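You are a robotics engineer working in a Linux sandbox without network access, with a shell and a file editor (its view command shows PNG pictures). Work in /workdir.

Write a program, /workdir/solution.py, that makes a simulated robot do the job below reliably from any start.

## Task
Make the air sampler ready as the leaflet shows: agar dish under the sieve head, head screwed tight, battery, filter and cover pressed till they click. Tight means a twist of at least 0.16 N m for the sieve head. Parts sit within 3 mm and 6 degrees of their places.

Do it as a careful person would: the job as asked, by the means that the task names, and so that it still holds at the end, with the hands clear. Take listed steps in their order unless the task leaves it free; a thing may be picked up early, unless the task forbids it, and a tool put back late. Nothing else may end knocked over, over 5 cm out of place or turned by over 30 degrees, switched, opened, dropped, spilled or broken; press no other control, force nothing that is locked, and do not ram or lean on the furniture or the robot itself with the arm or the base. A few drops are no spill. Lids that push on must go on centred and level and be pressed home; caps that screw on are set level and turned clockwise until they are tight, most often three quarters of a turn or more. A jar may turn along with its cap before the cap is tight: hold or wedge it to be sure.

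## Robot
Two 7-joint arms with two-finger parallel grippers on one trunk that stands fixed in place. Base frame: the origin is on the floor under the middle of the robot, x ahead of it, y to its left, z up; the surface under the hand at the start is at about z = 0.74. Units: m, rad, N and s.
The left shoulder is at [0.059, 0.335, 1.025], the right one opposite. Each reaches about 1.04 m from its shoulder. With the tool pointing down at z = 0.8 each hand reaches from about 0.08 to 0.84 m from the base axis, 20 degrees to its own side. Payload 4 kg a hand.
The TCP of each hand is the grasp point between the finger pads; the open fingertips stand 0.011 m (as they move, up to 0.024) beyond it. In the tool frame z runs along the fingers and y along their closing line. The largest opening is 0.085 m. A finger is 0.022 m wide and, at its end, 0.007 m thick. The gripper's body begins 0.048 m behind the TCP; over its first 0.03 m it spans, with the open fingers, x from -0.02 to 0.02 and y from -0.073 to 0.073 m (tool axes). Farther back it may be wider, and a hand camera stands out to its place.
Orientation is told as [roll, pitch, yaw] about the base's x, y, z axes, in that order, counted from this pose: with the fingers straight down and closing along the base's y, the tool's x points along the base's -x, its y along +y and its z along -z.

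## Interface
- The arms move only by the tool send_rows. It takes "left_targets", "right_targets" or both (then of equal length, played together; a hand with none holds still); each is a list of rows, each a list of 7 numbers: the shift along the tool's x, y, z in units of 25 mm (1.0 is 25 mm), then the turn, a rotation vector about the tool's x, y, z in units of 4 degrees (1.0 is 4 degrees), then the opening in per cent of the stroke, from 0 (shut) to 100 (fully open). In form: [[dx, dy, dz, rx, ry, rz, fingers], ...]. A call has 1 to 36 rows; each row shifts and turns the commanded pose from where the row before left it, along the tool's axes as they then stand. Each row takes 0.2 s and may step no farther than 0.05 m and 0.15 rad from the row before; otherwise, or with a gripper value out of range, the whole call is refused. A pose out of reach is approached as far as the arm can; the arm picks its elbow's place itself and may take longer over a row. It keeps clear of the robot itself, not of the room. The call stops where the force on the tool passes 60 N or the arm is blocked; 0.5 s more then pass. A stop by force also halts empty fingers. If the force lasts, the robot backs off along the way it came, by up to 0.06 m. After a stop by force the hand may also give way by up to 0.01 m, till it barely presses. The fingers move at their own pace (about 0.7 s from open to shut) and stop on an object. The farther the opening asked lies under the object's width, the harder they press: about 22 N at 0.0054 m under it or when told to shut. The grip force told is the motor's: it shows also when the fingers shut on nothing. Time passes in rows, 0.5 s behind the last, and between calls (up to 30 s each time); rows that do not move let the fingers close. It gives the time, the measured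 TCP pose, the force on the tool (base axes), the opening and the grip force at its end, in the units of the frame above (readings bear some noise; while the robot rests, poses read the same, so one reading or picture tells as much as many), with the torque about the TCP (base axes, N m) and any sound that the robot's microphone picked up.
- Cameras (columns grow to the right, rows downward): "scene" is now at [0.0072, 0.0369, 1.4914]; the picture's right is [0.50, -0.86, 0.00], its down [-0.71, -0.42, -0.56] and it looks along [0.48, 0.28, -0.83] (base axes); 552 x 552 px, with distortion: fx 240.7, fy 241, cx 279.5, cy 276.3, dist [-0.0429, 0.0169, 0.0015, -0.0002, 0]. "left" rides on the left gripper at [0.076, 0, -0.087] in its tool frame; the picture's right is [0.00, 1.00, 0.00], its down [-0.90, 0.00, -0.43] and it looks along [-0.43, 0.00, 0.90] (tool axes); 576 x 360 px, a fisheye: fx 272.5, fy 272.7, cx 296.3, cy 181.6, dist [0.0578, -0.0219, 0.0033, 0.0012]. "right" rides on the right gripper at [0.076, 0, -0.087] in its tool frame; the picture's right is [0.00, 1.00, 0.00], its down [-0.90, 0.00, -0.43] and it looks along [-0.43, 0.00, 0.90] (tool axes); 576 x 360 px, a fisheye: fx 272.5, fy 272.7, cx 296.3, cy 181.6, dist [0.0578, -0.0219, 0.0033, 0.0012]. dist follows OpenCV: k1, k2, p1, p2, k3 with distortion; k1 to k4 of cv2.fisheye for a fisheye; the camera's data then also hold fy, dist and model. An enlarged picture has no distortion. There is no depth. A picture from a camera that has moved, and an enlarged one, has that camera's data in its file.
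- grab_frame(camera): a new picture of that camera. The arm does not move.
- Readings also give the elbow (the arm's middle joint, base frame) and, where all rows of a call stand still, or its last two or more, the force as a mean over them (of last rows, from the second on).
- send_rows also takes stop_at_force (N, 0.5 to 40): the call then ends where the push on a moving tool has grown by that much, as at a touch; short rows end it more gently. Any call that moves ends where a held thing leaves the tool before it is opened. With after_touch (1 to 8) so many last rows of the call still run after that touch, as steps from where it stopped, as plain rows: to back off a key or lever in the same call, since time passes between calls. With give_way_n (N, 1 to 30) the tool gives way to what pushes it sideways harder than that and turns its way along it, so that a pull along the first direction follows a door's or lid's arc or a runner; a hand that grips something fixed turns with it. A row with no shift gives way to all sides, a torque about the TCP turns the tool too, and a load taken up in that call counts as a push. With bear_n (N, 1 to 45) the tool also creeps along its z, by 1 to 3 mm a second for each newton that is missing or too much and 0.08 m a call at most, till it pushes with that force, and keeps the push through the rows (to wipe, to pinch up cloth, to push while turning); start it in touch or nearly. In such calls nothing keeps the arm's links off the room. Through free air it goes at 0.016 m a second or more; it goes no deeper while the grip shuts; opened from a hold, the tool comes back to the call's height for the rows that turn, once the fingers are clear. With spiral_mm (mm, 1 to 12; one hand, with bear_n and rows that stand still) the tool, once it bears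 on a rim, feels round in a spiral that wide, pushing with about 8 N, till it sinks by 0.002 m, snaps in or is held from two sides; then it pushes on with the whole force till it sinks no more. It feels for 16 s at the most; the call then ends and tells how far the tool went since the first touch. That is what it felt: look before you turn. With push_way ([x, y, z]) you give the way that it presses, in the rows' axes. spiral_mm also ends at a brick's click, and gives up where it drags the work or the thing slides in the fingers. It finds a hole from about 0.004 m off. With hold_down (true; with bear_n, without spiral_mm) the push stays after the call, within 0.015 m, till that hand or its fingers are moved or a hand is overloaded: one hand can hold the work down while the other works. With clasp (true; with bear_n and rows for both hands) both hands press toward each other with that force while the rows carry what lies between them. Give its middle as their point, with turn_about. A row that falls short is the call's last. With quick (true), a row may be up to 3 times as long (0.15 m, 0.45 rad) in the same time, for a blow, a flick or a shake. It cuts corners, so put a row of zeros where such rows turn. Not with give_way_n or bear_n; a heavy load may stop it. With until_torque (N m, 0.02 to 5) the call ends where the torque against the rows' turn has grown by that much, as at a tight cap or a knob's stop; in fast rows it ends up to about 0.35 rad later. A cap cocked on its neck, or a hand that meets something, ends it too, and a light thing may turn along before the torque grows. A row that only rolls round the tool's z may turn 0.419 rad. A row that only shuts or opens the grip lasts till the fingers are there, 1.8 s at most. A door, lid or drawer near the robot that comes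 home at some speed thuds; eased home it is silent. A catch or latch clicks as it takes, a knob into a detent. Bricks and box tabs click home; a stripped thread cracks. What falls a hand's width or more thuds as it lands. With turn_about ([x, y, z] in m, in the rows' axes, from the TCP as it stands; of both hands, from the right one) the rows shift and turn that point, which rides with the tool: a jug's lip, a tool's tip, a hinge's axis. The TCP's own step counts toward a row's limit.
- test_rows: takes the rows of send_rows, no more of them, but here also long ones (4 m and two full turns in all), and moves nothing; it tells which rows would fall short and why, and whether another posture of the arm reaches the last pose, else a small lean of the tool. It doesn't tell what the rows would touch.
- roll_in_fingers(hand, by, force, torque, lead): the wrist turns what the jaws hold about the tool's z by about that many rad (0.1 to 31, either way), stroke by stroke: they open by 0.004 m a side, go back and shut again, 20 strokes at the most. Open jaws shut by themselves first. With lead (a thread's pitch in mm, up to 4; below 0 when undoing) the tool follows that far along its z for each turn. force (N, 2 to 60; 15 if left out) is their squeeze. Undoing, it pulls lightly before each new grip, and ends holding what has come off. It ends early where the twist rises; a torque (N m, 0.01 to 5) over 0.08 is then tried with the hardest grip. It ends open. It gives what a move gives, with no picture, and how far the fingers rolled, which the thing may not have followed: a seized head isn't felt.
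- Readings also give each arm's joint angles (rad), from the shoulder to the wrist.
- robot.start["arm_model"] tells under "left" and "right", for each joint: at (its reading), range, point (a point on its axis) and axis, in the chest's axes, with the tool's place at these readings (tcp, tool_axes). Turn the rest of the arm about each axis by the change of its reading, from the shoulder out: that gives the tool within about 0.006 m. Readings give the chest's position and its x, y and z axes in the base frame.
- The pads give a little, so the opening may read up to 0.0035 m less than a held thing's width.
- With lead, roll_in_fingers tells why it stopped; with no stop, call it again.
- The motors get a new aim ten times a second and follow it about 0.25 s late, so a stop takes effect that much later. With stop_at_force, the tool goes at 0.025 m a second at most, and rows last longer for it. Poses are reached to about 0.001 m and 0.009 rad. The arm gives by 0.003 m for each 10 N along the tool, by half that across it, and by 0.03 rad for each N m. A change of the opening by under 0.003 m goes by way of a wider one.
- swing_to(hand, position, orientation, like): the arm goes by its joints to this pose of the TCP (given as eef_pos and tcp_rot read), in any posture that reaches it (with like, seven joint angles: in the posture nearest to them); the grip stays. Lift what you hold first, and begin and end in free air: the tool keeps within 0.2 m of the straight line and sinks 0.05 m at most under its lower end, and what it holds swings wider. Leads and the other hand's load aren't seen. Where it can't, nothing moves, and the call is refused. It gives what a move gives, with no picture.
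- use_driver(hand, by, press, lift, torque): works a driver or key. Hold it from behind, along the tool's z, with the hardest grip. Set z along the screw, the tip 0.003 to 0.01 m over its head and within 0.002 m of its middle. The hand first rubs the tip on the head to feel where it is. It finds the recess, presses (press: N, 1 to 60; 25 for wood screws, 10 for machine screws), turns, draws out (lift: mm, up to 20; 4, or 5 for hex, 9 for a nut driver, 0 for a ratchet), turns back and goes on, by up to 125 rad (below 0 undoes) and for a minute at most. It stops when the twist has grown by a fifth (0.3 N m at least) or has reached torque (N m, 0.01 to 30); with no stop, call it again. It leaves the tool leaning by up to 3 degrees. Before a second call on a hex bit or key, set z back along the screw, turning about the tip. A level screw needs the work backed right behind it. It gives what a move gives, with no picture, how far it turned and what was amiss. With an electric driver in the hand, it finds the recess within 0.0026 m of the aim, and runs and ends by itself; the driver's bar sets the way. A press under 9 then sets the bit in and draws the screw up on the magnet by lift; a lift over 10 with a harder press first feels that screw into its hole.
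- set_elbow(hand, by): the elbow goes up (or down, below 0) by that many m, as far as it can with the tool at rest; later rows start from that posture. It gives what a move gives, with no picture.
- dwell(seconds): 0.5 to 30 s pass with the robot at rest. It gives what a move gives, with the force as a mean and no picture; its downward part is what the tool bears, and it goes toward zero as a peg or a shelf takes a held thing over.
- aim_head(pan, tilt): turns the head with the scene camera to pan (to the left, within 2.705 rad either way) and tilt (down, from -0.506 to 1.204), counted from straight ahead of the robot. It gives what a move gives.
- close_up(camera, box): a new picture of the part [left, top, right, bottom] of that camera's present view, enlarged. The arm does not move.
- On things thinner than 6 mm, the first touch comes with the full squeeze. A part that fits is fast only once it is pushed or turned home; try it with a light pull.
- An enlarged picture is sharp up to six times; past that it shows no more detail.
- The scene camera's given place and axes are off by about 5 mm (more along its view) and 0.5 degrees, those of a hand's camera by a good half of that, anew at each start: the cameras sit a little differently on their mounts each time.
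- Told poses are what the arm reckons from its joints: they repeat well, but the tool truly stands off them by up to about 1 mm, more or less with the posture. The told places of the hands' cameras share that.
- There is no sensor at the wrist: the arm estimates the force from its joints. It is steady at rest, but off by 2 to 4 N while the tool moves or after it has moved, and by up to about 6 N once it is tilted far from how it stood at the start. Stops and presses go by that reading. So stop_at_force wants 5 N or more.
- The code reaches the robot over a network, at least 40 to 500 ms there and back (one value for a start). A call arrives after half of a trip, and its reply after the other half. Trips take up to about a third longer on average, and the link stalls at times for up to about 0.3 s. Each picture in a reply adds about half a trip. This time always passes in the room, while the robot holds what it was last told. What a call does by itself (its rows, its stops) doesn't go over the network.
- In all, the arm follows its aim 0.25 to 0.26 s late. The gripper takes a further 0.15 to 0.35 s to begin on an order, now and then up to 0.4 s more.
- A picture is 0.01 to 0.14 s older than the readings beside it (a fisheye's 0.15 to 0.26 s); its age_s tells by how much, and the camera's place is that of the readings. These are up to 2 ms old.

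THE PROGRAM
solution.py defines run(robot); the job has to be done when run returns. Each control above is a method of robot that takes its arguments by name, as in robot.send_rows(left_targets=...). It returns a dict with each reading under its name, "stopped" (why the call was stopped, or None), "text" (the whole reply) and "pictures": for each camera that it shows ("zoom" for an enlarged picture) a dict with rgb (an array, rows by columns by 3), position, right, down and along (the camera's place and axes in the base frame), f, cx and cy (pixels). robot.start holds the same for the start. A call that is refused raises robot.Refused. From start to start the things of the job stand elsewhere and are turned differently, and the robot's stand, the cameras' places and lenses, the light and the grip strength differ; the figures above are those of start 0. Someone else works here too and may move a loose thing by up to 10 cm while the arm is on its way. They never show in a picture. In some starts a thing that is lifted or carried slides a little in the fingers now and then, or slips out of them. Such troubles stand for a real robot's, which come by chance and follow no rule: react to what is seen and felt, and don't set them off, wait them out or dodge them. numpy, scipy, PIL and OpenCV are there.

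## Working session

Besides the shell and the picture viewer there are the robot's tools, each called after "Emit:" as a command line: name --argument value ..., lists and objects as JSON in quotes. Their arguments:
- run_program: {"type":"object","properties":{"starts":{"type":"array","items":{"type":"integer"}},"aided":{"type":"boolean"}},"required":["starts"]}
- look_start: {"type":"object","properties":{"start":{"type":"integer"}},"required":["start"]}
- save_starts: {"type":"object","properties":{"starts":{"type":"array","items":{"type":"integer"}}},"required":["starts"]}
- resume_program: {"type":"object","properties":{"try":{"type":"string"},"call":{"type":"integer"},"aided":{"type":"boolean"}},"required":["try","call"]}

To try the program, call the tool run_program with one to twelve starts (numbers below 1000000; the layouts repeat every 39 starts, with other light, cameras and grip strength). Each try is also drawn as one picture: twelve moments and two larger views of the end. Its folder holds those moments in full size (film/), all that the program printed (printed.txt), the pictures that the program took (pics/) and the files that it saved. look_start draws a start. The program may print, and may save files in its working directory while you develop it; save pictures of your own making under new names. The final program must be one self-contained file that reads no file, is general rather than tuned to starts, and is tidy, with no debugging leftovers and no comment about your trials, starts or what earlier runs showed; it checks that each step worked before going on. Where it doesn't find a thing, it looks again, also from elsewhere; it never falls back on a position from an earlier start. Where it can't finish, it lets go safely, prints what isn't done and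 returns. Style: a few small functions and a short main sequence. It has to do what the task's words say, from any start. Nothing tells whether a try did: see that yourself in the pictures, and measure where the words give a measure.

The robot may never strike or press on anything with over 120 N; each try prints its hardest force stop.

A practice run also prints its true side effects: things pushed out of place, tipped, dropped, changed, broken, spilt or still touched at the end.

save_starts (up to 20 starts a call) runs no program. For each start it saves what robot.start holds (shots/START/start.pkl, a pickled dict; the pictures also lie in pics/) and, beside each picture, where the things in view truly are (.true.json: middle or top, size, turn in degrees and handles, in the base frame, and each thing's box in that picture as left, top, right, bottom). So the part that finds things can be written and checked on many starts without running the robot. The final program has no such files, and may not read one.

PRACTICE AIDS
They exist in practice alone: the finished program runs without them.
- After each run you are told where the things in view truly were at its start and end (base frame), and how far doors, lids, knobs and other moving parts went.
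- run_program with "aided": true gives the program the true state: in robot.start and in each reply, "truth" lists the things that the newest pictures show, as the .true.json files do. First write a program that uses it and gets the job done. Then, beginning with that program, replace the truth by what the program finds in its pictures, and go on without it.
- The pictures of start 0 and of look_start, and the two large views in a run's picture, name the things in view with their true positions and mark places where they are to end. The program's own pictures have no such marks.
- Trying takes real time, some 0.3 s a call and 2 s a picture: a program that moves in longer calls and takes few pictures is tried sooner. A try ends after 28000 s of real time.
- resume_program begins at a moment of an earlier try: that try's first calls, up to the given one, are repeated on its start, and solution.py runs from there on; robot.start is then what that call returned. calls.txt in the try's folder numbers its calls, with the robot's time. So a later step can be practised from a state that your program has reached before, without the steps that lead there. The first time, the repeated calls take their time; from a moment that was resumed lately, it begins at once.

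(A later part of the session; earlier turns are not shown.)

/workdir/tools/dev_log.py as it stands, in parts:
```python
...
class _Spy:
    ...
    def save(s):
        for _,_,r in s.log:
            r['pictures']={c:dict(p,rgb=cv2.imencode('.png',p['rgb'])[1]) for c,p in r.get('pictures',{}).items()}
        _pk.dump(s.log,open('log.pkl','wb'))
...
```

```bash
cd /workdir && grep -n dwell runs/028_start23/calls.txt runs/028_start26/calls.txt runs/028_start30/calls.txt; ls runs/028_start23/pics | grep png | tr '\n' ' '; sed -n 155,195p runs/028_start23/calls.txt
```

```text
runs/028_start23/calls.txt:165:165 340.9 s dwell
runs/028_start23/calls.txt:166:166 342.0 s dwell
runs/028_start23/calls.txt:192:192 388.8 s dwell
runs/028_start23/calls.txt:193:193 389.9 s dwell
runs/028_start26/calls.txt:42:42 95.5 s dwell
runs/028_start26/calls.txt:45:45 100.0 s dwell
runs/028_start26/calls.txt:190:190 447.6 s dwell
runs/028_start26/calls.txt:191:191 449.1 s dwell
runs/028_start30/calls.txt:43:43 107.1 s dwell
runs/028_start30/calls.txt:46:46 111.8 s dwell
runs/028_start30/calls.txt:189:189 469.1 s dwell
runs/028_start30/calls.txt:190:190 470.6 s dwell
000_left.png 000_right.png 000_scene.png 001_scene.png 005_zoom.png 008_zoom.png 012_zoom.png 015_zoom.png 016_scene.png 017_zoom.png 018_scene.png 019_zoom.png 024_zoom.png 032_zoom.png 035_zoom.png 041_zoom.png 042_zoom.png 046_zoom.png 052_zoom.png 060_zoom.png 063_zoom.png 069_zoom.png 070_zoom.png 074_zoom.png 079_zoom.png 081_zoom.png 083_zoom.png 089_zoom.png 090_zoom.png 094_zoom.png 099_zoom.png 101_zoom.png 104_zoom.png 110_zoom.png 111_zoom.png 114_zoom.png 119_zoom.png 121_zoom.png 124_zoom.png 188_zoom.png 190_zoom.png 192_zoom.png 200_zoom.png 202_scene.png 203_zoom.png 207_zoom.png 209_zoom.png 211_zoom.png 217_zoom.png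 218_zoom.png 221_zoom.png 225_zoom.png 155 321.9 s send_rows
156 322.0 s close_up
157 329.2 s send_rows
158 329.2 s close_up
159 331.4 s send_rows
160 331.5 s close_up
161 334.4 s send_rows
162 335.8 s send_rows
163 337.6 s send_rows
164 339.8 s send_rows
165 340.9 s dwell
166 342.0 s dwell
167 342.1 s close_up
168 350.5 s send_rows
169 350.6 s grab_frame
170 350.8 s close_up
171 355.0 s send_rows
172 356.6 s swing_to
173 358.1 s send_rows
174 358.2 s close_up
175 361.1 s send_rows
176 361.3 s close_up
177 364.1 s send_rows
178 364.2 s close_up
179 367.0 s send_rows
180 368.4 s send_rows
181 370.4 s send_rows
182 372.6 s send_rows
183 372.7 s close_up
184 375.8 s close_up
185 376.7 s send_rows
186 378.9 s send_rows
187 379.0 s close_up
188 384.5 s send_rows
189 385.7 s send_rows
190 386.7 s send_rows
191 386.8 s close_up
192 388.8 s dwell
193 389.9 s dwell
194 398.6 s send_rows
195 400.3 s send_rows
```

View /workdir/runs/029_start34/film.png

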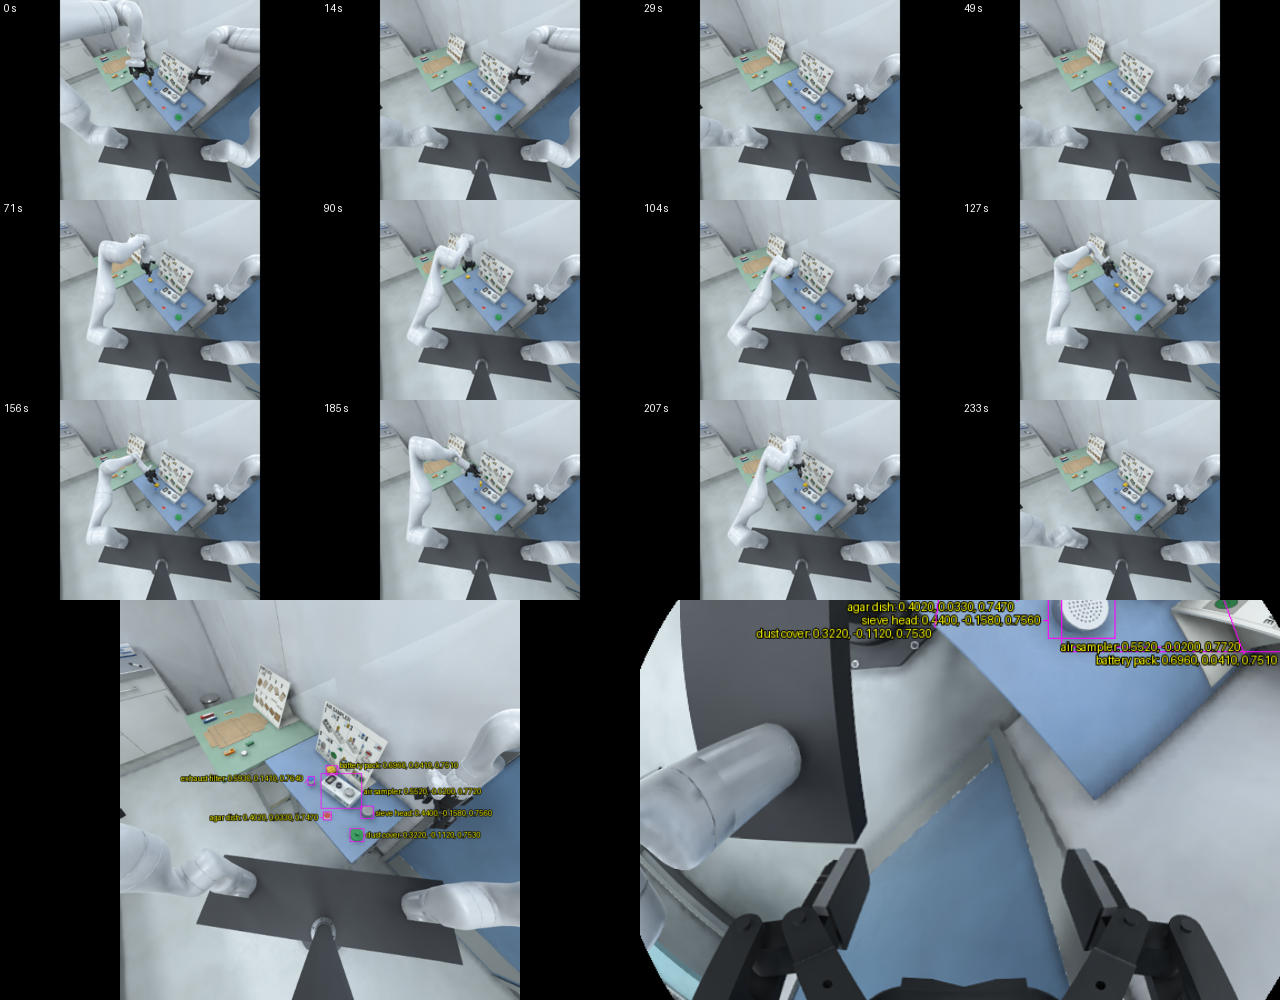

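```bash
cd /workdir && cat runs/029_start34/calls.txt | tr '\n' ';'; echo; ls runs/029_start34/pics | grep png | tr '\n' ' '; echo; ls tools src tmp | head -150; cat tools/build.sh; cat tools/final.py; cat tmp/lim.py
```

```text
1 0.3 s grab_frame;2 2.4 s send_rows;3 7.2 s swing_to;4 7.6 s close_up;5 13.7 s send_rows;6 14.1 s close_up;7 17.9 s send_rows;8 22.5 s swing_to;9 22.9 s close_up;10 26.1 s send_rows;11 26.6 s close_up;12 28.6 s grab_frame;13 29.2 s close_up;14 34.6 s grab_frame;15 35.2 s close_up;16 37.7 s send_rows;17 39.8 s swing_to;18 42.8 s send_rows;19 43.2 s close_up;20 49.0 s send_rows;21 52.8 s send_rows;22 54.0 s swing_to;23 57.1 s send_rows;24 57.6 s close_up;25 60.0 s send_rows;26 60.5 s close_up;27 65.5 s send_rows;28 67.6 s send_rows;29 70.0 s send_rows;30 71.5 s dwell;31 72.9 s dwell;32 73.2 s close_up;33 78.7 s send_rows;34 79.0 s close_up;35 83.4 s send_rows;36 83.9 s close_up;37 87.1 s dwell;38 88.5 s send_rows;39 90.3 s send_rows;40 91.7 s dwell;41 94.2 s send_rows;42 94.6 s close_up;43 98.2 s send_rows;44 98.6 s close_up;45 102.0 s send_rows;46 104.1 s send_rows;47 106.3 s send_rows;48 108.6 s send_rows;49 109.1 s close_up;50 111.7 s send_rows;51 115.4 s send_rows;52 117.2 s send_rows;53 119.3 s send_rows;54 127.2 s send_rows;55 127.6 s close_up;56 131.4 s send_rows;57 131.9 s close_up;58 137.1 s send_rows;59 138.8 s send_rows;60 141.1 s send_rows;61 142.4 s dwell;62 143.8 s send_rows;63 144.9 s send_rows;64 146.3 s dwell;65 146.7 s close_up;66 151.8 s send_rows;67 152.2 s close_up;68 156.1 s send_rows;69 156.5 s close_up;70 160.0 s send_rows;71 162.3 s send_rows;72 164.4 s send_rows;73 172.8 s send_rows;74 174.3 s send_rows;75 174.7 s close_up;76 177.7 s send_rows;77 181.2 s send_rows;78 182.7 s send_rows;79 185.0 s send_rows;80 187.4 s send_rows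;81 187.8 s close_up;82 190.5 s send_rows;83 190.9 s close_up;84 194.3 s send_rows;85 196.5 s send_rows;86 198.9 s send_rows;87 200.4 s dwell;88 201.8 s dwell;89 202.2 s close_up;90 205.9 s dwell;91 207.3 s dwell;92 209.0 s dwell;93 210.4 s dwell;94 212.1 s dwell;95 213.6 s dwell;96 215.2 s dwell;97 216.7 s dwell;98 218.4 s dwell;99 219.8 s dwell;100 221.5 s dwell;101 222.9 s dwell;102 231.1 s send_rows;103 232.5 s send_rows;
000_left.png 000_right.png 000_scene.png 001_scene.png 005_zoom.png 008_zoom.png 012_zoom.png 014_zoom.png 015_scene.png 016_zoom.png 017_scene.png 018_zoom.png 023_zoom.png 030_zoom.png 032_zoom.png 040_zoom.png 043_zoom.png 045_zoom.png 053_zoom.png 056_zoom.png 062_zoom.png 071_zoom.png 073_zoom.png 083_zoom.png 085_zoom.png 088_zoom.png 096_zoom.png 103_zoom.png 105_zoom.png 112_zoom.png 
src:
a_shapes.py
b_vision.py
c_arm.py
d_bench.py
e_steps.py

tmp:
a.png
all.png
b.png
b_vision_old.py
cast.pkl
cast_small.pkl
drop.py
e1.py
e2.py
e3.py
e4.py
exp.py
final_v1.py
find.pkl
fixL.py
flip.py
lim.py
m1.py
mock.pkl
mock2.pkl
o.png
q.py
refit.pkl
res.py
seat.pkl
src_012
v1.py
v2.py
views_dish.pkl
views_head.pkl
x.py

tools:
M0.npy
ba1.py
ba2.py
ba3.py
ba4.py
ba5.py
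ba6.py
base.py
build.sh
cal.pkl
crops.py
dev_log.py
ed.py
final.py
layouts.pkl
mk_layouts.py
mont.py
rect.py
show.py
t_anew.py
t_cal.py
t_cal2.py
t_cast.py
t_cast2.py
t_cast3.py
t_cast4.py
t_col.py
t_fallen.py
t_find.py
t_leaf.py
t_leaflet.py
t_load.py
t_mock.py
t_mock2.py
t_over.py
t_prop.py
t_refit.py
t_ring.py
t_screw.py
t_seat.py
t_slips.py
t_table.py
t_table2.py
t_var2.py
t_var3.py
t_variant.py
t_wall.py
t_why.py
vis.py
cd /workdir; cat src/[a-z]_*.py $1 tools/dev_log.py > solution.py; python3 -m pyflakes solution.py 2>/dev/null; python3 -c "import ast;ast.parse(open('/workdir/solution.py').read())"
import glob,re,ast
s=''.join(open(f).read() for f in sorted(glob.glob('/workdir/src/[a-z]_*.py')))
s=''.join(l for l in s.splitlines(True) if not re.match(r'\s*(if [^:]*: )?note\(',l))
t=ast.parse(s)
assert not re.search(r'\b(note|miss)\(',s)
names=[n.id for n in ast.walk(t) if isinstance(n,ast.Name) and isinstance(n.ctx,ast.Load)]+[n.attr for n in ast.walk(t) if isinstance(n,ast.Attribute)]
for n in ast.walk(t):
    if isinstance(n,(ast.FunctionDef,ast.ClassDef)) and n.name not in names and not n.name.startswith('__'): print('unused',n.name)
    if isinstance(n,ast.FunctionDef):
        loads={m.id for m in ast.walk(n) if isinstance(m,ast.Name) and isinstance(m.ctx,ast.Load)}
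        for m in ast.walk(n):
            if isinstance(m,ast.Name) and isinstance(m.ctx,ast.Store) and m.id not in loads and m.id!='_': print('unused local',n.name,m.id)
        for a in n.args.args:
            if a.arg not in loads: print('unused arg',n.name,a.arg)
for n in t.body:
    if isinstance(n,ast.Assign):
        for m in ast.walk(n.targets[0]):
            if isinstance(m,ast.Name) and m.id not in names: print('unused',m.id)
open('/workdir/solution.py','w').write(s)
print(len(s.splitlines()),'lines; longest',max(map(len,s.splitlines())))
_LIMIT=420
```

```bash
cd /workdir && cat tools/mont.py; cat tools/dev_log.py; python3 - <<'E'
from PIL import Image, ImageDraw
ids=[30,32,40,43,45,53,56,62,71,73,83,85,88,96,103,105,112]
W=330
im=Image.new('RGB',(W*6,W*3))
for k,i in enumerate(ids):
    p=Image.open(f'runs/029_start34/pics/{i:03d}_zoom.png').convert('RGB').resize((W,W))
    ImageDraw.Draw(p).text((4,4),str(i),fill=(255,0,0))
    im.paste(p,((k%6)*W,(k//6)*W))
im.save('tmp/s34.png')
E
```

```text
import sys, cv2, numpy as np
def mont(out, files, cols=3, scale=1.0):
    ims=[cv2.imread(f) if isinstance(f,str) else f for f in files]
    ims=[cv2.resize(i,None,fx=scale,fy=scale,interpolation=cv2.INTER_CUBIC if scale>1 else cv2.INTER_AREA) for i in ims]
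    h=max(i.shape[0] for i in ims); w=max(i.shape[1] for i in ims)
    rows=(len(ims)+cols-1)//cols
    M=np.zeros((rows*h,cols*w,3),np.uint8)
    for k,i in enumerate(ims):
        r,c=divmod(k,cols); M[r*h:r*h+i.shape[0],c*w:c*w+i.shape[1]]=i
        if isinstance(files[k],str): cv2.putText(M,files[k][-32:],(c*w+3,r*h+12),0,0.4,(255,0,255),1)
    cv2.imwrite(out,M)
if __name__=='__main__':
    mont(sys.argv[1], sys.argv[4:], int(sys.argv[2]), float(sys.argv[3]))


import pickle as _pk, time as _time
np.set_printoptions(precision=2,suppress=True,linewidth=200)
_NAMES={'air sampler':'sampler','agar dish':'dish','battery pack':'battery','exhaust filter':'filter','sieve head':'head','dust cover':'cover','leaflet':'leaflet'}
_spy=None
_LIMIT=globals().get('_LIMIT',260)
def _fmt(a):
    if isinstance(a,np.ndarray) and a.shape==(4,4):
        b=a@TOOL_DOWN if a[2,2]<-.5 else a
        return '<'+' '.join('%.1f'%x for x in a[:3,3]*1e3)+' | '+' '.join('%.1f'%x for x in np.degrees(angles_of(b)))+'>'
    if isinstance(a,(float,np.floating)): return '%.4g'%a
    return str(a)
import builtins as _bi_
def note(*a): _bi_.print('[%d %.0f]'%((_spy.n,_spy.last['time']) if _spy else (0,0)),*map(_fmt,a),file=open('notes.txt','a'))
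def print(*a): note('PRINT',*a); _bi_.print('[%d]'%_spy.n,*a)
def miss(name,pose):
    if pose is None or name=='leaflet': return ''
    for t in _spy.log[-1][2].get('truth',[]):
        if _NAMES.get(t['name'])==name:
            h={'sampler':.0325}.get(name,max(s.high for s in SHAPES[name])/2)
            return 'MISS '+str(((pose[:3,3]+h*pose[:3,2]-t['centre'])*1e3).round(1))+' tilt %s'%t['tilt']
    return ''
class _Spy:
    def __init__(s,robot): s._r=robot; s.start=robot.start; s.Refused=robot.Refused; s.log=[('start',{},s._slim(robot.start))]; s.n=0; s.truth={}; s.last=robot.start
    def _slim(s,r): return {k:v for k,v in r.items() if k!='text'}
    def __getattr__(s,name):
        f=getattr(s._r,name)
        def call(**k):
            s.n+=1
            if s.n>_LIMIT: raise SystemError('dev call limit')
            try: r=f(**k)
            except Exception as e:
                s.log.append((name,k,{'refused':str(e)})); raise
            s.log.append((name,k,s._slim(r)))
            if 'time' in r: s.last=r
            if r.get('stopped') or r.get('heard'): note('   ..',name,{a:b for a,b in k.items() if 'targets' not in a},str(r.get('stopped'))[:110],r.get('heard'),r.get('left_force'),r.get('right_force'))
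            return r
        return call
    def save(s):
        for _,_,r in s.log:
            r['pictures']={c:dict(p,rgb=cv2.imencode('.png',p['rgb'])[1]) for c,p in r.get('pictures',{}).items()}
        _pk.dump(s.log,open('log.pkl','wb'))
_bench=None
_binit=Bench.__init__
def _bi(self,robot):
    global _bench
    _bench=self; _binit(self,robot)
Bench.__init__=_bi
_vinit=View.__init__
def _vi(self,picture,*a,**k):
    _vinit(self,picture,*a,**k)
    if _spy and _bench and _spy.log[-1][0]=='close_up':
        _spy.log[-1][2]['state']=dict(loose=dict(_bench.loose),fitted={k:v.copy() for k,v in _bench.fitted.items()},clicked=set(_bench.secured),arms=[dict(mount=x.mount,load=x.load,grip=x.grip,home=x.home,jaws=x.jaws,reply={k:v for k,v in x.reply.items() if k.startswith(x.side)}) for x in _bench.arms])
View.__init__=_vi
_run=run
def run(robot):
    global _spy
    if 'left' not in robot.start.get('pictures',{}):
        robot.start['pictures']={c:robot.grab_frame(camera=c)['pictures'][c] for c in ('left','right')}
    _spy=_Spy(robot); t0=_time.process_time()
    try: _run(_spy)
    except SystemError as e: print(e)
    finally: note('cpu',_time.process_time()-t0); _spy.save()
```

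View /workdir/tmp/s34.png

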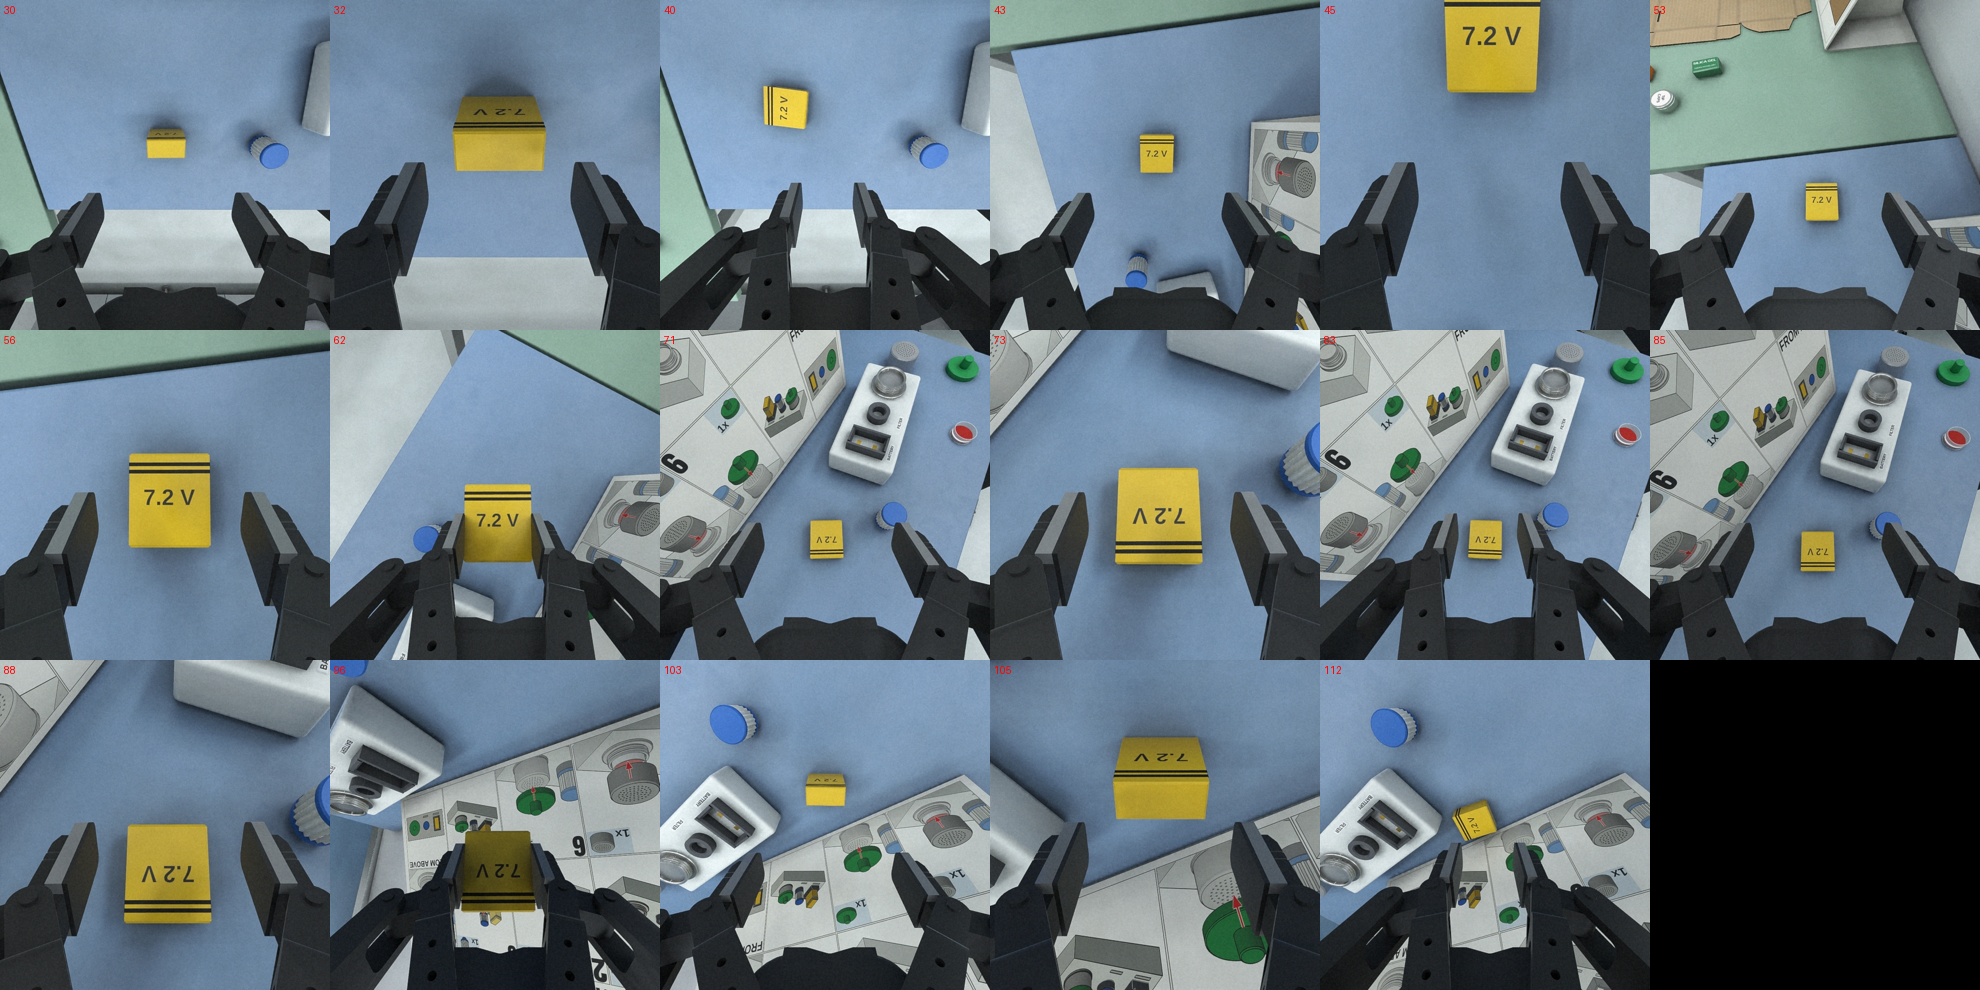

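```bash
cd /workdir && cat tools/base.py; echo ------; cat tools/t_fallen.py; echo ------; cat tools/t_why.py; echo -----; cat tools/t_mock.py; echo -----; cat tools/t_mock2.py; echo ----; cat tools/mk_layouts.py; nproc
```

```text
import numpy as np, pickle, time
from scipy.spatial.transform import Rotation as Rot
R0=np.diag([-1.,1,-1])
def rpy(r,p,y): return Rot.from_euler('xyz',[r,p,y]).as_matrix()@R0
class Arm:
    def __init__(s,robot,side):
        s.r=robot; s.side=side; s.last=robot.start; s.grip=100
    def pose(s):
        return np.array(s.last[s.side+'_eef_pos']), rpy(*s.last[s.side+'_tcp_rot'])
    def rows(s,p,R,step=0.03,turn=0.14):
        p0,Ra=s.pose(); rv=Rot.from_matrix(Ra.T@R).as_rotvec()
        n=max(1,int(np.ceil(max(np.linalg.norm(p-p0)/step,np.linalg.norm(rv)/turn))))
        out=[]
        for i in range(n):
            Ri=Ra@Rot.from_rotvec(rv*i/n).as_matrix()
            out.append([*map(float,Ri.T@(p-p0)/n/0.025),*map(float,np.degrees(rv)/n/4),s.grip])
        return out
    def send(s,rows,**k):
        s.last=s.r.send_rows(**{s.side+'_targets':rows},**k); return s.last
    def go(s,p,R=None,step=0.03,**k):
        p=np.array(p,float)
        if R is None: R=s.pose()[1]
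        r=s.send(s.rows(p,R,step),**k); q,Q=s.pose()
        print('go',p.round(4),'err mm',((q-p)*1e3).round(1),'rot',Rot.from_matrix(R.T@Q).as_rotvec().round(3),'F',r[s.side+'_force'],r['stopped'],list(r.get('pictures',{})),'t',r['time'])
        return r
    def fingers(s,g):
        s.grip=g; return s.send([[0,0,0,0,0,0,g]])
def tip(w): return 0.0105+(np.sqrt(57.15**2-(w*500-5)**2)-43.1)/1e3
def brief(tag,r,side='left'):
    g=lambda k:r.get(side+'_'+k)
    ex={k[:25]:v for k,v in r.items() if not k.startswith(('left_','right_','chest','head','left joints','right joints','stopped in')) and k not in('text','truth','pictures','time') and v is not None}
    print(tag,r['time'],g('eef_pos'),g('tcp_rot'),'F',g('force'),'M',g('moment'),g('opening'),g('grip_force'),str(ex).replace('; the commanded pose is now the measured one',''))
def ik(side,p,R):
    sg=1 if side=='left' else -1
    W=np.array(p)-.3095*R[:,2]-[.06,.33*sg,1.025]; a,b=.4208,.3143
    az=np.arctan2(W[1],W[0]); r=np.hypot(*W[:2])
    q4=np.arccos((W@W-a*a-b*b)/(2*a*b)); q2=np.arctan2(r,W[2])-np.arctan2(b*np.sin(q4),a+b*np.cos(q4))
    F=Rot.from_euler('ZY',[az,q2+q4]).as_matrix()
    q5,q6,q7=Rot.from_matrix(F.T@R@np.diag([-1,-1,1])).as_euler('ZYZ')
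    return [float(x) for x in (-sg*az,q2,0,q4,sg*q5,q6,sg*q7)]
def swing(A,p,R):
    q=ik(A.side,p,R)
    A.last=r=A.r.swing_to(hand=A.side,position=list(map(float,p)),orientation=list(map(float,Rot.from_matrix(R@R0).as_euler('xyz'))),like=q)
    print('swing',np.round(q,2),r[A.side+'_joint angles'],'err',((A.pose()[0]-p)*1e3).round(1),Rot.from_matrix(R.T@A.pose()[1]).as_rotvec().round(3),r['time'],r['stopped'])
Z=np.array([0,0,1.])
------
import sys,time; sys.path.insert(0,'/workdir/tools')
import os,warnings; os.environ['OMP_NUM_THREADS']='1'; os.environ['OPENBLAS_NUM_THREADS']='1'; warnings.simplefilter('ignore')
import vis; from vis import *
from multiprocessing import Pool
cv2.setNumThreads(1); vis.note=lambda *a:None
name=sys.argv[1]; RESTS[name]=(90,180)
def job(d):
    log=load(d.replace('_','_start')); out=[]
    for k,(n,a,r) in enumerate(log):
        if n!='close_up' or 'state' not in r or 'leaflet' not in r['state']['loose']: continue
        b,arm,v=restore(log,k); T={NAMES.get(t['name']):t for t in r.get('truth',[])}
        if name in b.fitted or name in [x.load for x in b.arms]: continue
        w=v.behind(b.things(name)); so=FALLEN_SHAPES[name]
        S=[(sc,*fit(w,so,g,ON_TABLE)) for sc,g in search(w,so,*resting_poses(b,name),8)]
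        t=T.get(name); h=height_of(name)/2
        vis_=bool(t and t['tilt']>30 and w.shows(np.array(t['centre'])+np.array([[0,0,.0],[.015,0,0],[-.015,0,0],[0,.015,0],[0,-.015,0]])).all())
        ref=b.loose.get(name)
        def kind(p):
            if not t or np.linalg.norm(p[:3,3]+h*p[:3,2]-t['centre'])>(.008 if v.is_close else .025): return 'far'
            if abs(np.degrees(np.arccos(p[2,2].clip(-1,1)))-t['tilt'])>15: return 'tilt'
            if t['tilt']<120 and ref is not None and abs(ref[2,2])<.2 and ref[:3,2]@p[:3,2]<.95: return 'flip'
            return 'ok'
        best={}
        for sc,p,su in S:
            if sc+su>sum(best.get(kind(p),(0,))): best[kind(p)]=(sc,su)
        if vis_ or any(x[0]>.5 and x[1]>.5 for x in best.values()):
            out.append(f"{d}:{k} {a['camera'][0]} {'VIS %d'%t['tilt'] if vis_ else ''} "+' '.join('%s %.2f %.2f'%(a,*x) for a,x in sorted(best.items()) if a!='far' or sum(x)>.9))
    return out
for o in Pool(2).map(job,sys.argv[2:],1): print(' | '.join(o))
------
import sys; sys.path.insert(0,'tools')
from vis import *
def why(b,name,top=14):
    rows=[]
    for arm,(pen,width,tools) in product(b.arms,[*holds(name),*slanting_holds(name)]):
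        poses=b.loose[name]@tools; c,r=hand_balls(width+.016)
        way=np.array([poses+s*(above(poses)-poses) for s in (0,.12,.35,1)])
        strain=arm.strain(way); pts=carry(way,c)
        names=[n for n in [*b.loose,*b.fitted] if n not in(name,'table')]
        bodies=[([s],b.loose['table']) for s in ROOM]+b.things(name); lab=['table','wall','r2','r3','r4']+names
        room=np.array([(distance([x],pts)-r).min(-1) for x in bodies])
        for i,p in enumerate(poses):
            if p[2,2]>-np.cos(MOST_LEAN): continue
            j,w=np.unravel_index(room[:,:,i].argmin(),room.shape[:2])
            bad=max(strain[:,i].max()-1,0)*30+max(-room[j,w,i]*1e3,0)
            ball=(distance([bodies[j]],pts[w,i])-r).argmin()
            rows.append((bad,arm.side,round(width,3),_fmt(p),strain[:,i].round(2),arm.joints_for(p)[3:],lab[j],w,round(room[j,w,i]*1e3,1),c[ball]*1e3))
    for r in sorted(rows,key=lambda r:r[0])[:top]: print(*r[1:])
if __name__=='__main__':
    from vis import _fmt
    log=load(sys.argv[1]); b,a,v=restore(log,int(sys.argv[2]))
    if len(sys.argv)>4: notice(b,v,sys.argv[3])
    note(inv(b.loose['table'])@b.loose[sys.argv[3]],inv(b.loose['leaflet'])@b.loose[sys.argv[3]],b.arms[0].links,b.arms[0].shoulder)
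    why(b,sys.argv[3])
-----
import sys,time,os; sys.path.insert(0,'/workdir/tools')
os.environ['OMP_NUM_THREADS']='1'; os.environ['OPENBLAS_NUM_THREADS']='1'
import warnings; warnings.simplefilter("ignore")
import vis; from vis import *
from multiprocessing import Pool
L=pickle.load(open('/workdir/tools/layouts.pkl','rb'))
LOG=[]
def nt(*a):
    if a[0] in('plan',): LOG.append(' '.join(map(vis._fmt,a)))
vis.note=nt
def setpose(a,p):
    a.reply=dict(a.reply); a.reply[a.side+'_eef_pos']=p[:3,3]; a.reply[a.side+'_tcp_rot']=angles_of(p@TOOL_DOWN)[::-1]
    if not a.load: a.reply[a.side+'_opening']=a.jaws
def follow(a,poses,start=None,**k): setpose(a,poses[-1])
def close_on(a,w,s): a.jaws=w-s; a.reply[a.side+'_opening']=w; a.picks+=1
Arm.follow=follow; Arm.swing=lambda a,g:setpose(a,g); Arm.close_on=close_on; Arm.look=lambda a,p:None; Arm.picks=0
def cal(a): a.mount_support=1
Arm.calibrate=cal
vis.notice=lambda *a:True; vis.confirm=lambda *a:np.eye(4); vis.measure_load=lambda *a:None; vis.locate=lambda *a,**k:True
def setup(s,name):
    b=Bench(Fake(pickle.load(open(f'/workdir/shots/{s}/start.pkl','rb')))); b.loose={k:v.copy() for k,v in L[s].items()}
    for n in PARTS:
        if n==name: break
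        del b.loose[n]; b.fitted[n]=frame((PARTS[n].x,0,PARTS[n].seat if n!='head' else .052))
    for a in b.arms: draw_back(b,a)
    return b
def job(args):
    s,name,tilt,seed=args; rng=np.random.default_rng(seed*100+s); b=setup(s,name); p0=b.loose[name]
    while True:
        T=tilted(name,tilt,72); r=rng.uniform(0,.09); an=rng.uniform(0,7)
        p=shifted(grounded(name,T[rng.integers(len(T))]),p0[:3,3]+[r*np.cos(an),r*np.sin(an),0])
        loc=(inv(b.loose['table'])@p)[:3,3]
        if distance(b.things(name),carry(p,hull(SHAPES[name]))).min()>.001 and abs(loc[0])<.37 and abs(loc[1])<.19: break
    b.loose[name]=p; LOG.clear(); t=time.process_time()
    near=min((distance([bd],carry(p,hull(SHAPES[name]))).min(),n) for n,bd in [(n,(BOARD if n=='leaflet' else SHAPES[n],b.loose[n])) for n in b.loose if n not in(name,'table')])
    for attempt in range(6):
        try:
            for a in b.arms:
                if a.load: vis.set_down(b,a)
            a=vis.fetch(b,name); vis.travel(b,a,above(vis.placing(b,a)[1])); res='ok'; break
        except Trouble as e:
            res=str(e)
            if 'no hand has room' in res: break
    return args,res,sum(a.picks for a in b.arms),vis._fmt(p),near,list(LOG),time.process_time()-t
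if __name__=='__main__':
    cases=[(c.split(':')[0],int(c.split(':')[1])) for c in sys.argv[1].split(',')]; n=int(sys.argv[2])
    R=Pool(2).map(job,[(s,name,t,k) for name,t in cases for s in range(20) for k in range(n)],1)
    pickle.dump(R,open('/workdir/tmp/mock.pkl','wb'))
    for c in cases:
        Q=[r for r in R if r[0][1:3]==c]
        print(c,'ok',sum(r[1]=='ok' for r in Q),'of',len(Q),'picks',np.bincount([r[2] for r in Q if r[1]=='ok']),'t %.1f'%np.mean([r[-1] for r in Q]))
        for r in [r for r in Q if r[1]!='ok'][:8]: print('   ',r[0],r[1],r[2],r[3],'%.0f %s'%(r[4][0]*1e3,r[4][1]))
-----
from t_mock import *
def follow(a,poses,start=None,**k): setpose(a,poses[-1]); a.heard='snap'
Arm.follow=follow
vis.inspect=lambda *a:None
def th(b,a,hold,angle,gently): b.fitted['head'][2,3]=.052; return False,1
vis.twist_head=th
def job2(args):
    s,seed=args; rng=np.random.default_rng(seed*100+s); b=setup(s,'battery'); name='sampler' if seed%2==0 else list(PARTS)[rng.integers(5)]; p0=b.loose[name]
    for i in range(10000):
        an=rng.uniform(0,7); r=.1 if i<200 else .04
        p=shifted(p0,[r*np.cos(an),r*np.sin(an),0]); H=carry(p,hull(SHAPES[name])); loc=carry(inv(b.loose['table']),H)
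        if distance(b.things(name),H).min()>.003 and all(distance([(SHAPES[name],p)],carry(b.loose[n],hull(SHAPES[n]))).min()>.003 for n in PARTS if n!=name) and (np.abs(loc[:,:2])<[.39,.21]).all(): break
    b.loose[name]=p if seed else p0; LOG.clear()
    try: vis.look_down_at(b,b.loose['sampler'][:3,3]); vis.assemble(b); [vis.park(b,a) for a in b.arms]; res='ok'
    except Trouble as e: res=str(e)
    far=[]
    for spot in carry(b.loose["table"], grid([0, 0.25, -0.25, -0.47], [-0.05])):
        try: vis.look_down_at(b,spot)
        except Trouble as e: far.append(str(e))
    return args,name,res,sum(a.picks for a in b.arms),vis._fmt(p),far,list(LOG)
if __name__=='__main__':
    R=Pool(2).map(job2,[(s,k) for s in range(20) for k in range(int(sys.argv[1]))],1); pickle.dump(R,open('/workdir/tmp/mock2.pkl','wb'))
    print('ok',sum(r[2]=='ok' for r in R),'of',len(R),'picks',np.bincount([r[3] for r in R]))
    for r in R:
        if r[2]!='ok' or r[5] and r[0][1]==0: print(*r[:6])
----
import sys,os; sys.path.insert(0,'tools')
from vis import *
L=pickle.load(open('/workdir/tools/layouts.pkl','rb'))
for d in sorted(glob.glob('runs/015*')+glob.glob('runs/021*')+glob.glob('runs/024*')):
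    s=int(d.split('start')[1])%39; log=load(os.path.basename(d))
    t=[t for _,_,r in log for t in r.get('truth',[]) if t['name']=='leaflet']
    T=frame([*t[0]['centre'][:2],.74],np.radians(t[0]['yaw']))@frame((0,-.059,0),roll=np.radians(75)); L[s]['leaflet']=T
    room=[]
    for k,(n,a,r) in enumerate(log):
        for side in('left','right'):
            if side+'_eef_pos' in r:
                c,rad=hand_balls(r[side+'_opening']); dd=distance([([block(None,420,305,-3,0,y=152.5)],T)],carry(toolpose(r,side),c))-rad
                room.append((round(dd.min()*1e3,1),k,side,tuple((c[dd.argmin()]*1e3).round().tolist())))
    note(d,s,inv(L[s]['table'])@T,min(room),np.abs(np.array([x['centre'] for x in t])-t[0]['centre']).max())
print([sorted(set(SHAPES)-set(L[s])) for s in range(20)])
pickle.dump(L,open('/workdir/tools/layouts.pkl','wb'))
2
```

```bash
cd /workdir && cat tools/vis.py; cat runs/029_start34/pics/112_zoom.json; ls shots; cat tools/t_slips.py; cat tools/ed.py; grep -n "note(" src/*.py | head -60
```

```text
import glob, pickle, sys, json
for f in sorted(glob.glob('/workdir/src/[a-z]_*.py')): exec(compile(open(f).read(),f,'exec'))
from mont import mont
np.set_printoptions(precision=2,suppress=True,linewidth=170)
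inv=np.linalg.inv
def toolpose(r,side='left'):
    ro,pi,ya=r[side+'_tcp_rot']; return frame(r[side+'_eef_pos'],ya,pi,ro)@TOOL_DOWN
def six(T): return np.r_[T[:3,3]*1e3,np.degrees(Rotation.from_matrix(T[:3,:3]).as_rotvec())]
def draw(view,bodies,scale=2,crop=True,size=None):
    im=cv2.resize(view.picture['rgb'][...,::-1],None,fx=scale,fy=scale,interpolation=cv2.INTER_CUBIC); allp=[]
    for solids,pose in bodies:
        pts,n,found,merit=match_outline(view,solids,pose,2.5); px=view.project(carry(pose,pts)); allp.append(px)
        e=((px-found)*n).sum(1)
        for p,m,k in zip(px,merit,e):
            cv2.circle(im,tuple(np.round(((p+.5)*scale-.5)*8).astype(int)),8,(0,255,0) if m>.1 and abs(k)<.6 else (0,200,255) if m>.1 else (0,0,255),-1,cv2.LINE_AA,3)
    allp=np.vstack(allp) if allp else []
    if crop and len(allp):
        lo=((allp.min(0)-12)*scale).clip(0).astype(int); hi=((allp.max(0)+12)*scale).astype(int); im=im[lo[1]:hi[1],lo[0]:hi[0]]
    if size: k=size/max(im.shape); im=cv2.resize(im,None,fx=k,fy=k,interpolation=cv2.INTER_AREA if k<1 else cv2.INTER_CUBIC)
    return im
def load(d):
    log=pickle.load(open(f'/workdir/runs/{d}/log.pkl' if '/' not in d else d+'/log.pkl','rb'))
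    for _,_,r in log:
        for p in r.get('pictures',{}).values(): p['rgb']=cv2.imdecode(p['rgb'],1)
    return log
NAMES={'air sampler':'sampler','agar dish':'dish','battery pack':'battery','exhaust filter':'filter','sieve head':'head','dust cover':'cover','leaflet':'leaflet'}
def truth_poses(tr): return {NAMES[t['name']]:frame([*t['centre'][:2],t['foot_top_z'][0]],np.radians(t['yaw'])) for t in tr if t['name'] in NAMES}
def start_truth(s): return truth_poses([t for c in('scene','left','right') for t in json.load(open(f'/workdir/shots/{s}/pics/000_{c}.true.json'))['things']])

def _fmt(a):
    if isinstance(a,np.ndarray) and a.shape==(4,4):
        b=a@TOOL_DOWN if a[2,2]<-.5 else a
        return '<'+' '.join('%.1f'%x for x in a[:3,3]*1e3)+' | '+' '.join('%.1f'%x for x in np.degrees(angles_of(b)))+'>'
    if isinstance(a,(float,np.floating)): return '%.3g'%a
    return str(a)
def note(*a): print(*map(_fmt,a))
class Fake:
    def __init__(s,start): s.start=start

TRUTH=[]
def miss(name,pose):
    if pose is None or name=='leaflet': return ''
    for t in TRUTH:
        if NAMES.get(t['name'])==name:
            h={'sampler':.0325}.get(name,max(s.high for s in SHAPES[name])/2)
            return 'MISS '+str(((pose[:3,3]+h*pose[:3,2]-t['centre'])*1e3).round(1))+' tilt %s'%t['tilt']
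    return ''
def restore(log,k):
    """bench and view as they were at close_up call k"""
    name,args,r=log[k]; st=r['state']; b=Bench(Fake(log[0][2])); b.loose=dict(st['loose']); b.fitted=dict(st['fitted']); TRUTH[:]=r.get('truth',[])
    for a,d in zip(b.arms,st['arms']): a.__dict__.update(d)
    if args['camera']=='scene': return b,None,View(r['pictures']['zoom'])
    a=b.arms[args['camera']=='right']
    return b,a,View(r['pictures']['zoom'],a.pose@a.mount,[(finger_solids(a.read('opening')),a.pose)])
def overlay(b,v,scale=1.3):
    im=cv2.resize(v.picture['rgb'][...,::-1],None,fx=scale,fy=scale,interpolation=cv2.INTER_CUBIC)
    P={n:b.pose_of(n) for n in [*b.loose,*b.fitted] if n!='table'}; P.update({a.load:a.pose@a.grip for a in b.arms if a.load})
    for n,pose in P.items():
        pts,nn,found,merit=match_outline(v.behind(b.things(n)),SHAPES[n],pose,2.5); px=v.project(carry(pose,pts)); e=((px-found)*nn).sum(1)
        for p,m,k in zip(px,merit,e):
            cv2.circle(im,tuple(np.round(((p+.5)*scale-.5)*8).astype(int)),7,(0,255,0) if m>.1 and abs(k)<1.2 else (0,200,255) if m>.1 else (0,0,255),-1,cv2.LINE_AA,3)
    return im
{"position": [0.6753, 0.1843, 0.9811], "right": [0.9676, 0.2525, 0.0064], "down": [0.2068, -0.8069, 0.5534], "along": [0.1449, -0.5341, -0.8329], "f": 320.4, "cx": 288.5, "cy": 291.3, "age_s": 0.245}0
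1
10
11
12
13
14
15
16
17
18
19
2
3
4
5
6
7
8
9
import sys,pickle,glob,re,numpy as np
for f in sorted(glob.glob('runs/*/notes.txt')):
    if f[5:8]<sys.argv[1]: continue
    L=open(f).read().splitlines(); log=None
    for i,l in enumerate(L):
        if '..' in l and 'held thing left' in l:
            log=log or pickle.load(open(f.replace('notes.txt','log.pkl'),'rb')); k=int(re.match(r'\[(\d+)',l)[1])
            p=[x for x in L[:i] if 'plan take' in x][-1]; g=[x for x in L[:i] if 'gripped' in x][-1]; name=p.split()[5]
            rows=[v for a,v in log[k][1].items() if 'targets' in a][0]; side=p.split()[7]
            T=lambda k:next(([*t['centre'],t['tilt']] for t in log[k][2].get('truth',[]) if name in t['name']),None)
            print(f[5:-10],k,name,side,p.split('|')[1],'grip',g.split()[0],*g.split()[3:],re.search(r'row \d+',l)[0],'of',len(rows),'z %.3f'%log[k][2][side+'_eef_pos'][2],'op',log[k][2][side+'_opening'],T(k-1),T(k+2))
def ed(f,*pairs):
    p='/workdir/src/'+{'a':'a_shapes','b':'b_vision','c':'c_arm','d':'d_bench','e':'e_steps'}[f]+'.py'; s=open(p).read()
    for a,b in zip(pairs[::2],pairs[1::2]):
        if isinstance(a,tuple):
            i=s.index(a[0]); j=s.index(a[1],i) if a[1] else len(s); s=s[:i]+b+s[j:]
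        else:
            assert s.count(a)==1,(a,s.count(a)); s=s.replace(a,b)
    open(p,'w').write(s)
src/c_arm.py:134:        note("gripped", self.read("opening"), self.read("grip_force"))
src/c_arm.py:155:        note("calibrate", self.side, support, inv(self.pose) @ pose)
src/d_bench.py:84:    note("plan", what, *[getattr(x, "side", x) for x in best if np.ndim(x) < 3])
src/d_bench.py:107:    note("travel", arm.side, np.argmin(costs), min(costs), end)
src/d_bench.py:218:            note("table", support, pose)
src/d_bench.py:265:    note("  propped", distance(bench.things(name), carry(pose, inside)).min())
src/d_bench.py:275:            note("  sighting", look, score, support, pose, miss(look.split()[-1], pose))
src/d_bench.py:283:    note("  seat", name, support, inv(seat) @ pose, miss(name, pose))
src/d_bench.py:286:        note("  seat score", name, score)
src/d_bench.py:311:        if support: note("  local", name, support, pose, miss(name, pose))
src/e_steps.py:61:    note("at", arm.pose, (arm.pose - pose)[:3, 3] * 1e3)
src/e_steps.py:83:    note("  load", support, pose, miss(arm.load, pose), "slid", inv(tool) @ pose @ inv(arm.grip))
src/e_steps.py:118:    note("set down", (arm.pose - pose)[:3, 3] * 1e3, arm.read("force"))
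src/e_steps.py:160:    note("correction", (goal - arm.pose)[:3, 3] * 1e3)
src/e_steps.py:164:    note("down", height(), (goal - arm.pose)[:3, 3] * 1e3, arm.read("force"))
src/e_steps.py:167:        note("spiral", height(), (goal - arm.pose)[:3, 3] * 1e3, arm.read("force"))
src/e_steps.py:172:        note("pressed", height(), arm.read("force"))
src/e_steps.py:215:    note("top press", (arm.pose - pose)[:3, 3] * 1e3, arm.read("force"))
src/e_steps.py:241:            note("   step", arm.read("moment")[2] - unloaded)
src/e_steps.py:252:    note("stroke", free_height / LEAD, angle, "twist", twist, arm.pose)
```

```bash
cd /workdir && time python3 tools/t_mock.py battery:90,filter:90,dish:0,dish:180,head:0,head:90,head:180,cover:0,cover:141,battery:0,filter:0 2
```

```text
('battery', 90) ok 40 of 40 picks [ 0  1 27 11  1] t 2.6
('filter', 90) ok 39 of 40 picks [ 0 18 21] t 1.4
    (8, 'filter', 90, 1) no hand has room to take the filter 0 <755.2 -29.0 755.9 | 55.0 90.0 0.0> 17 sampler
('dish', 0) ok 40 of 40 picks [ 0 40] t 0.8
('dish', 180) ok 40 of 40 picks [ 0  0 38  2] t 2.0
('head', 0) ok 40 of 40 picks [ 0 40] t 1.0
('head', 90) ok 40 of 40 picks [ 0 30 10] t 1.1
('head', 180) ok 40 of 40 picks [ 0  0 38  2] t 2.2
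('cover', 0) ok 40 of 40 picks [ 0 40] t 1.0
('cover', 141) ok 40 of 40 picks [ 0  0 35  5] t 2.5
('battery', 0) ok 40 of 40 picks [ 0 40] t 0.8
('filter', 0) ok 40 of 40 picks [ 0 40] t 0.8
real	6m7.737s
user	12m3.246s
sys	0m5.731s
```

Emit:
save_starts --starts '[20,21,22,23,24,25,26,27,28,29,30,31,32,33,34,35,36,37,38]'

```text
shots/20: start.pkl, pics/000_scene.true.json, pics/000_right.true.json, pics/000_left.true.json
shots/21: start.pkl, pics/000_scene.true.json, pics/000_right.true.json, pics/000_left.true.json
shots/22: start.pkl, pics/000_scene.true.json, pics/000_right.true.json, pics/000_left.true.json
shots/23: start.pkl, pics/000_scene.true.json, pics/000_right.true.json, pics/000_left.true.json
shots/24: start.pkl, pics/000_scene.true.json, pics/000_right.true.json, pics/000_left.true.json
shots/25: start.pkl, pics/000_scene.true.json, pics/000_right.true.json, pics/000_left.true.json
shots/26: start.pkl, pics/000_scene.true.json, pics/000_right.true.json, pics/000_left.true.json
shots/27: start.pkl, pics/000_scene.true.json, pics/000_right.true.json, pics/000_left.true.json
shots/28: start.pkl, pics/000_scene.true.json, pics/000_right.true.json, pics/000_left.true.json
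shots/29: start.pkl, pics/000_scene.true.json, pics/000_right.true.json, pics/000_left.true.json
shots/30: start.pkl, pics/000_scene.true.json, pics/000_right.true.json, pics/000_left.true.json
shots/31: start.pkl, pics/000_scene.true.json, pics/000_right.true.json, pics/000_left.true.json
shots/32: start.pkl, pics/000_scene.true.json, pics/000_right.true.json, pics/000_left.true.json
shots/33: start.pkl, pics/000_scene.true.json, pics/000_right.true.json, pics/000_left.true.json
shots/34: start.pkl, pics/000_scene.true.json, pics/000_right.true.json, pics/000_left.true.json
shots/35: start.pkl, pics/000_scene.true.json, pics/000_right.true.json, pics/000_left.true.json
shots/36: start.pkl, pics/000_scene.true.json, pics/000_right.true.json, pics/000_left.true.json
shots/37: start.pkl, pics/000_scene.true.json, pics/000_right.true.json, pics/000_left.true.json
shots/38: start.pkl, pics/000_scene.true.json, pics/000_right.true.json, pics/000_left.true.json
```

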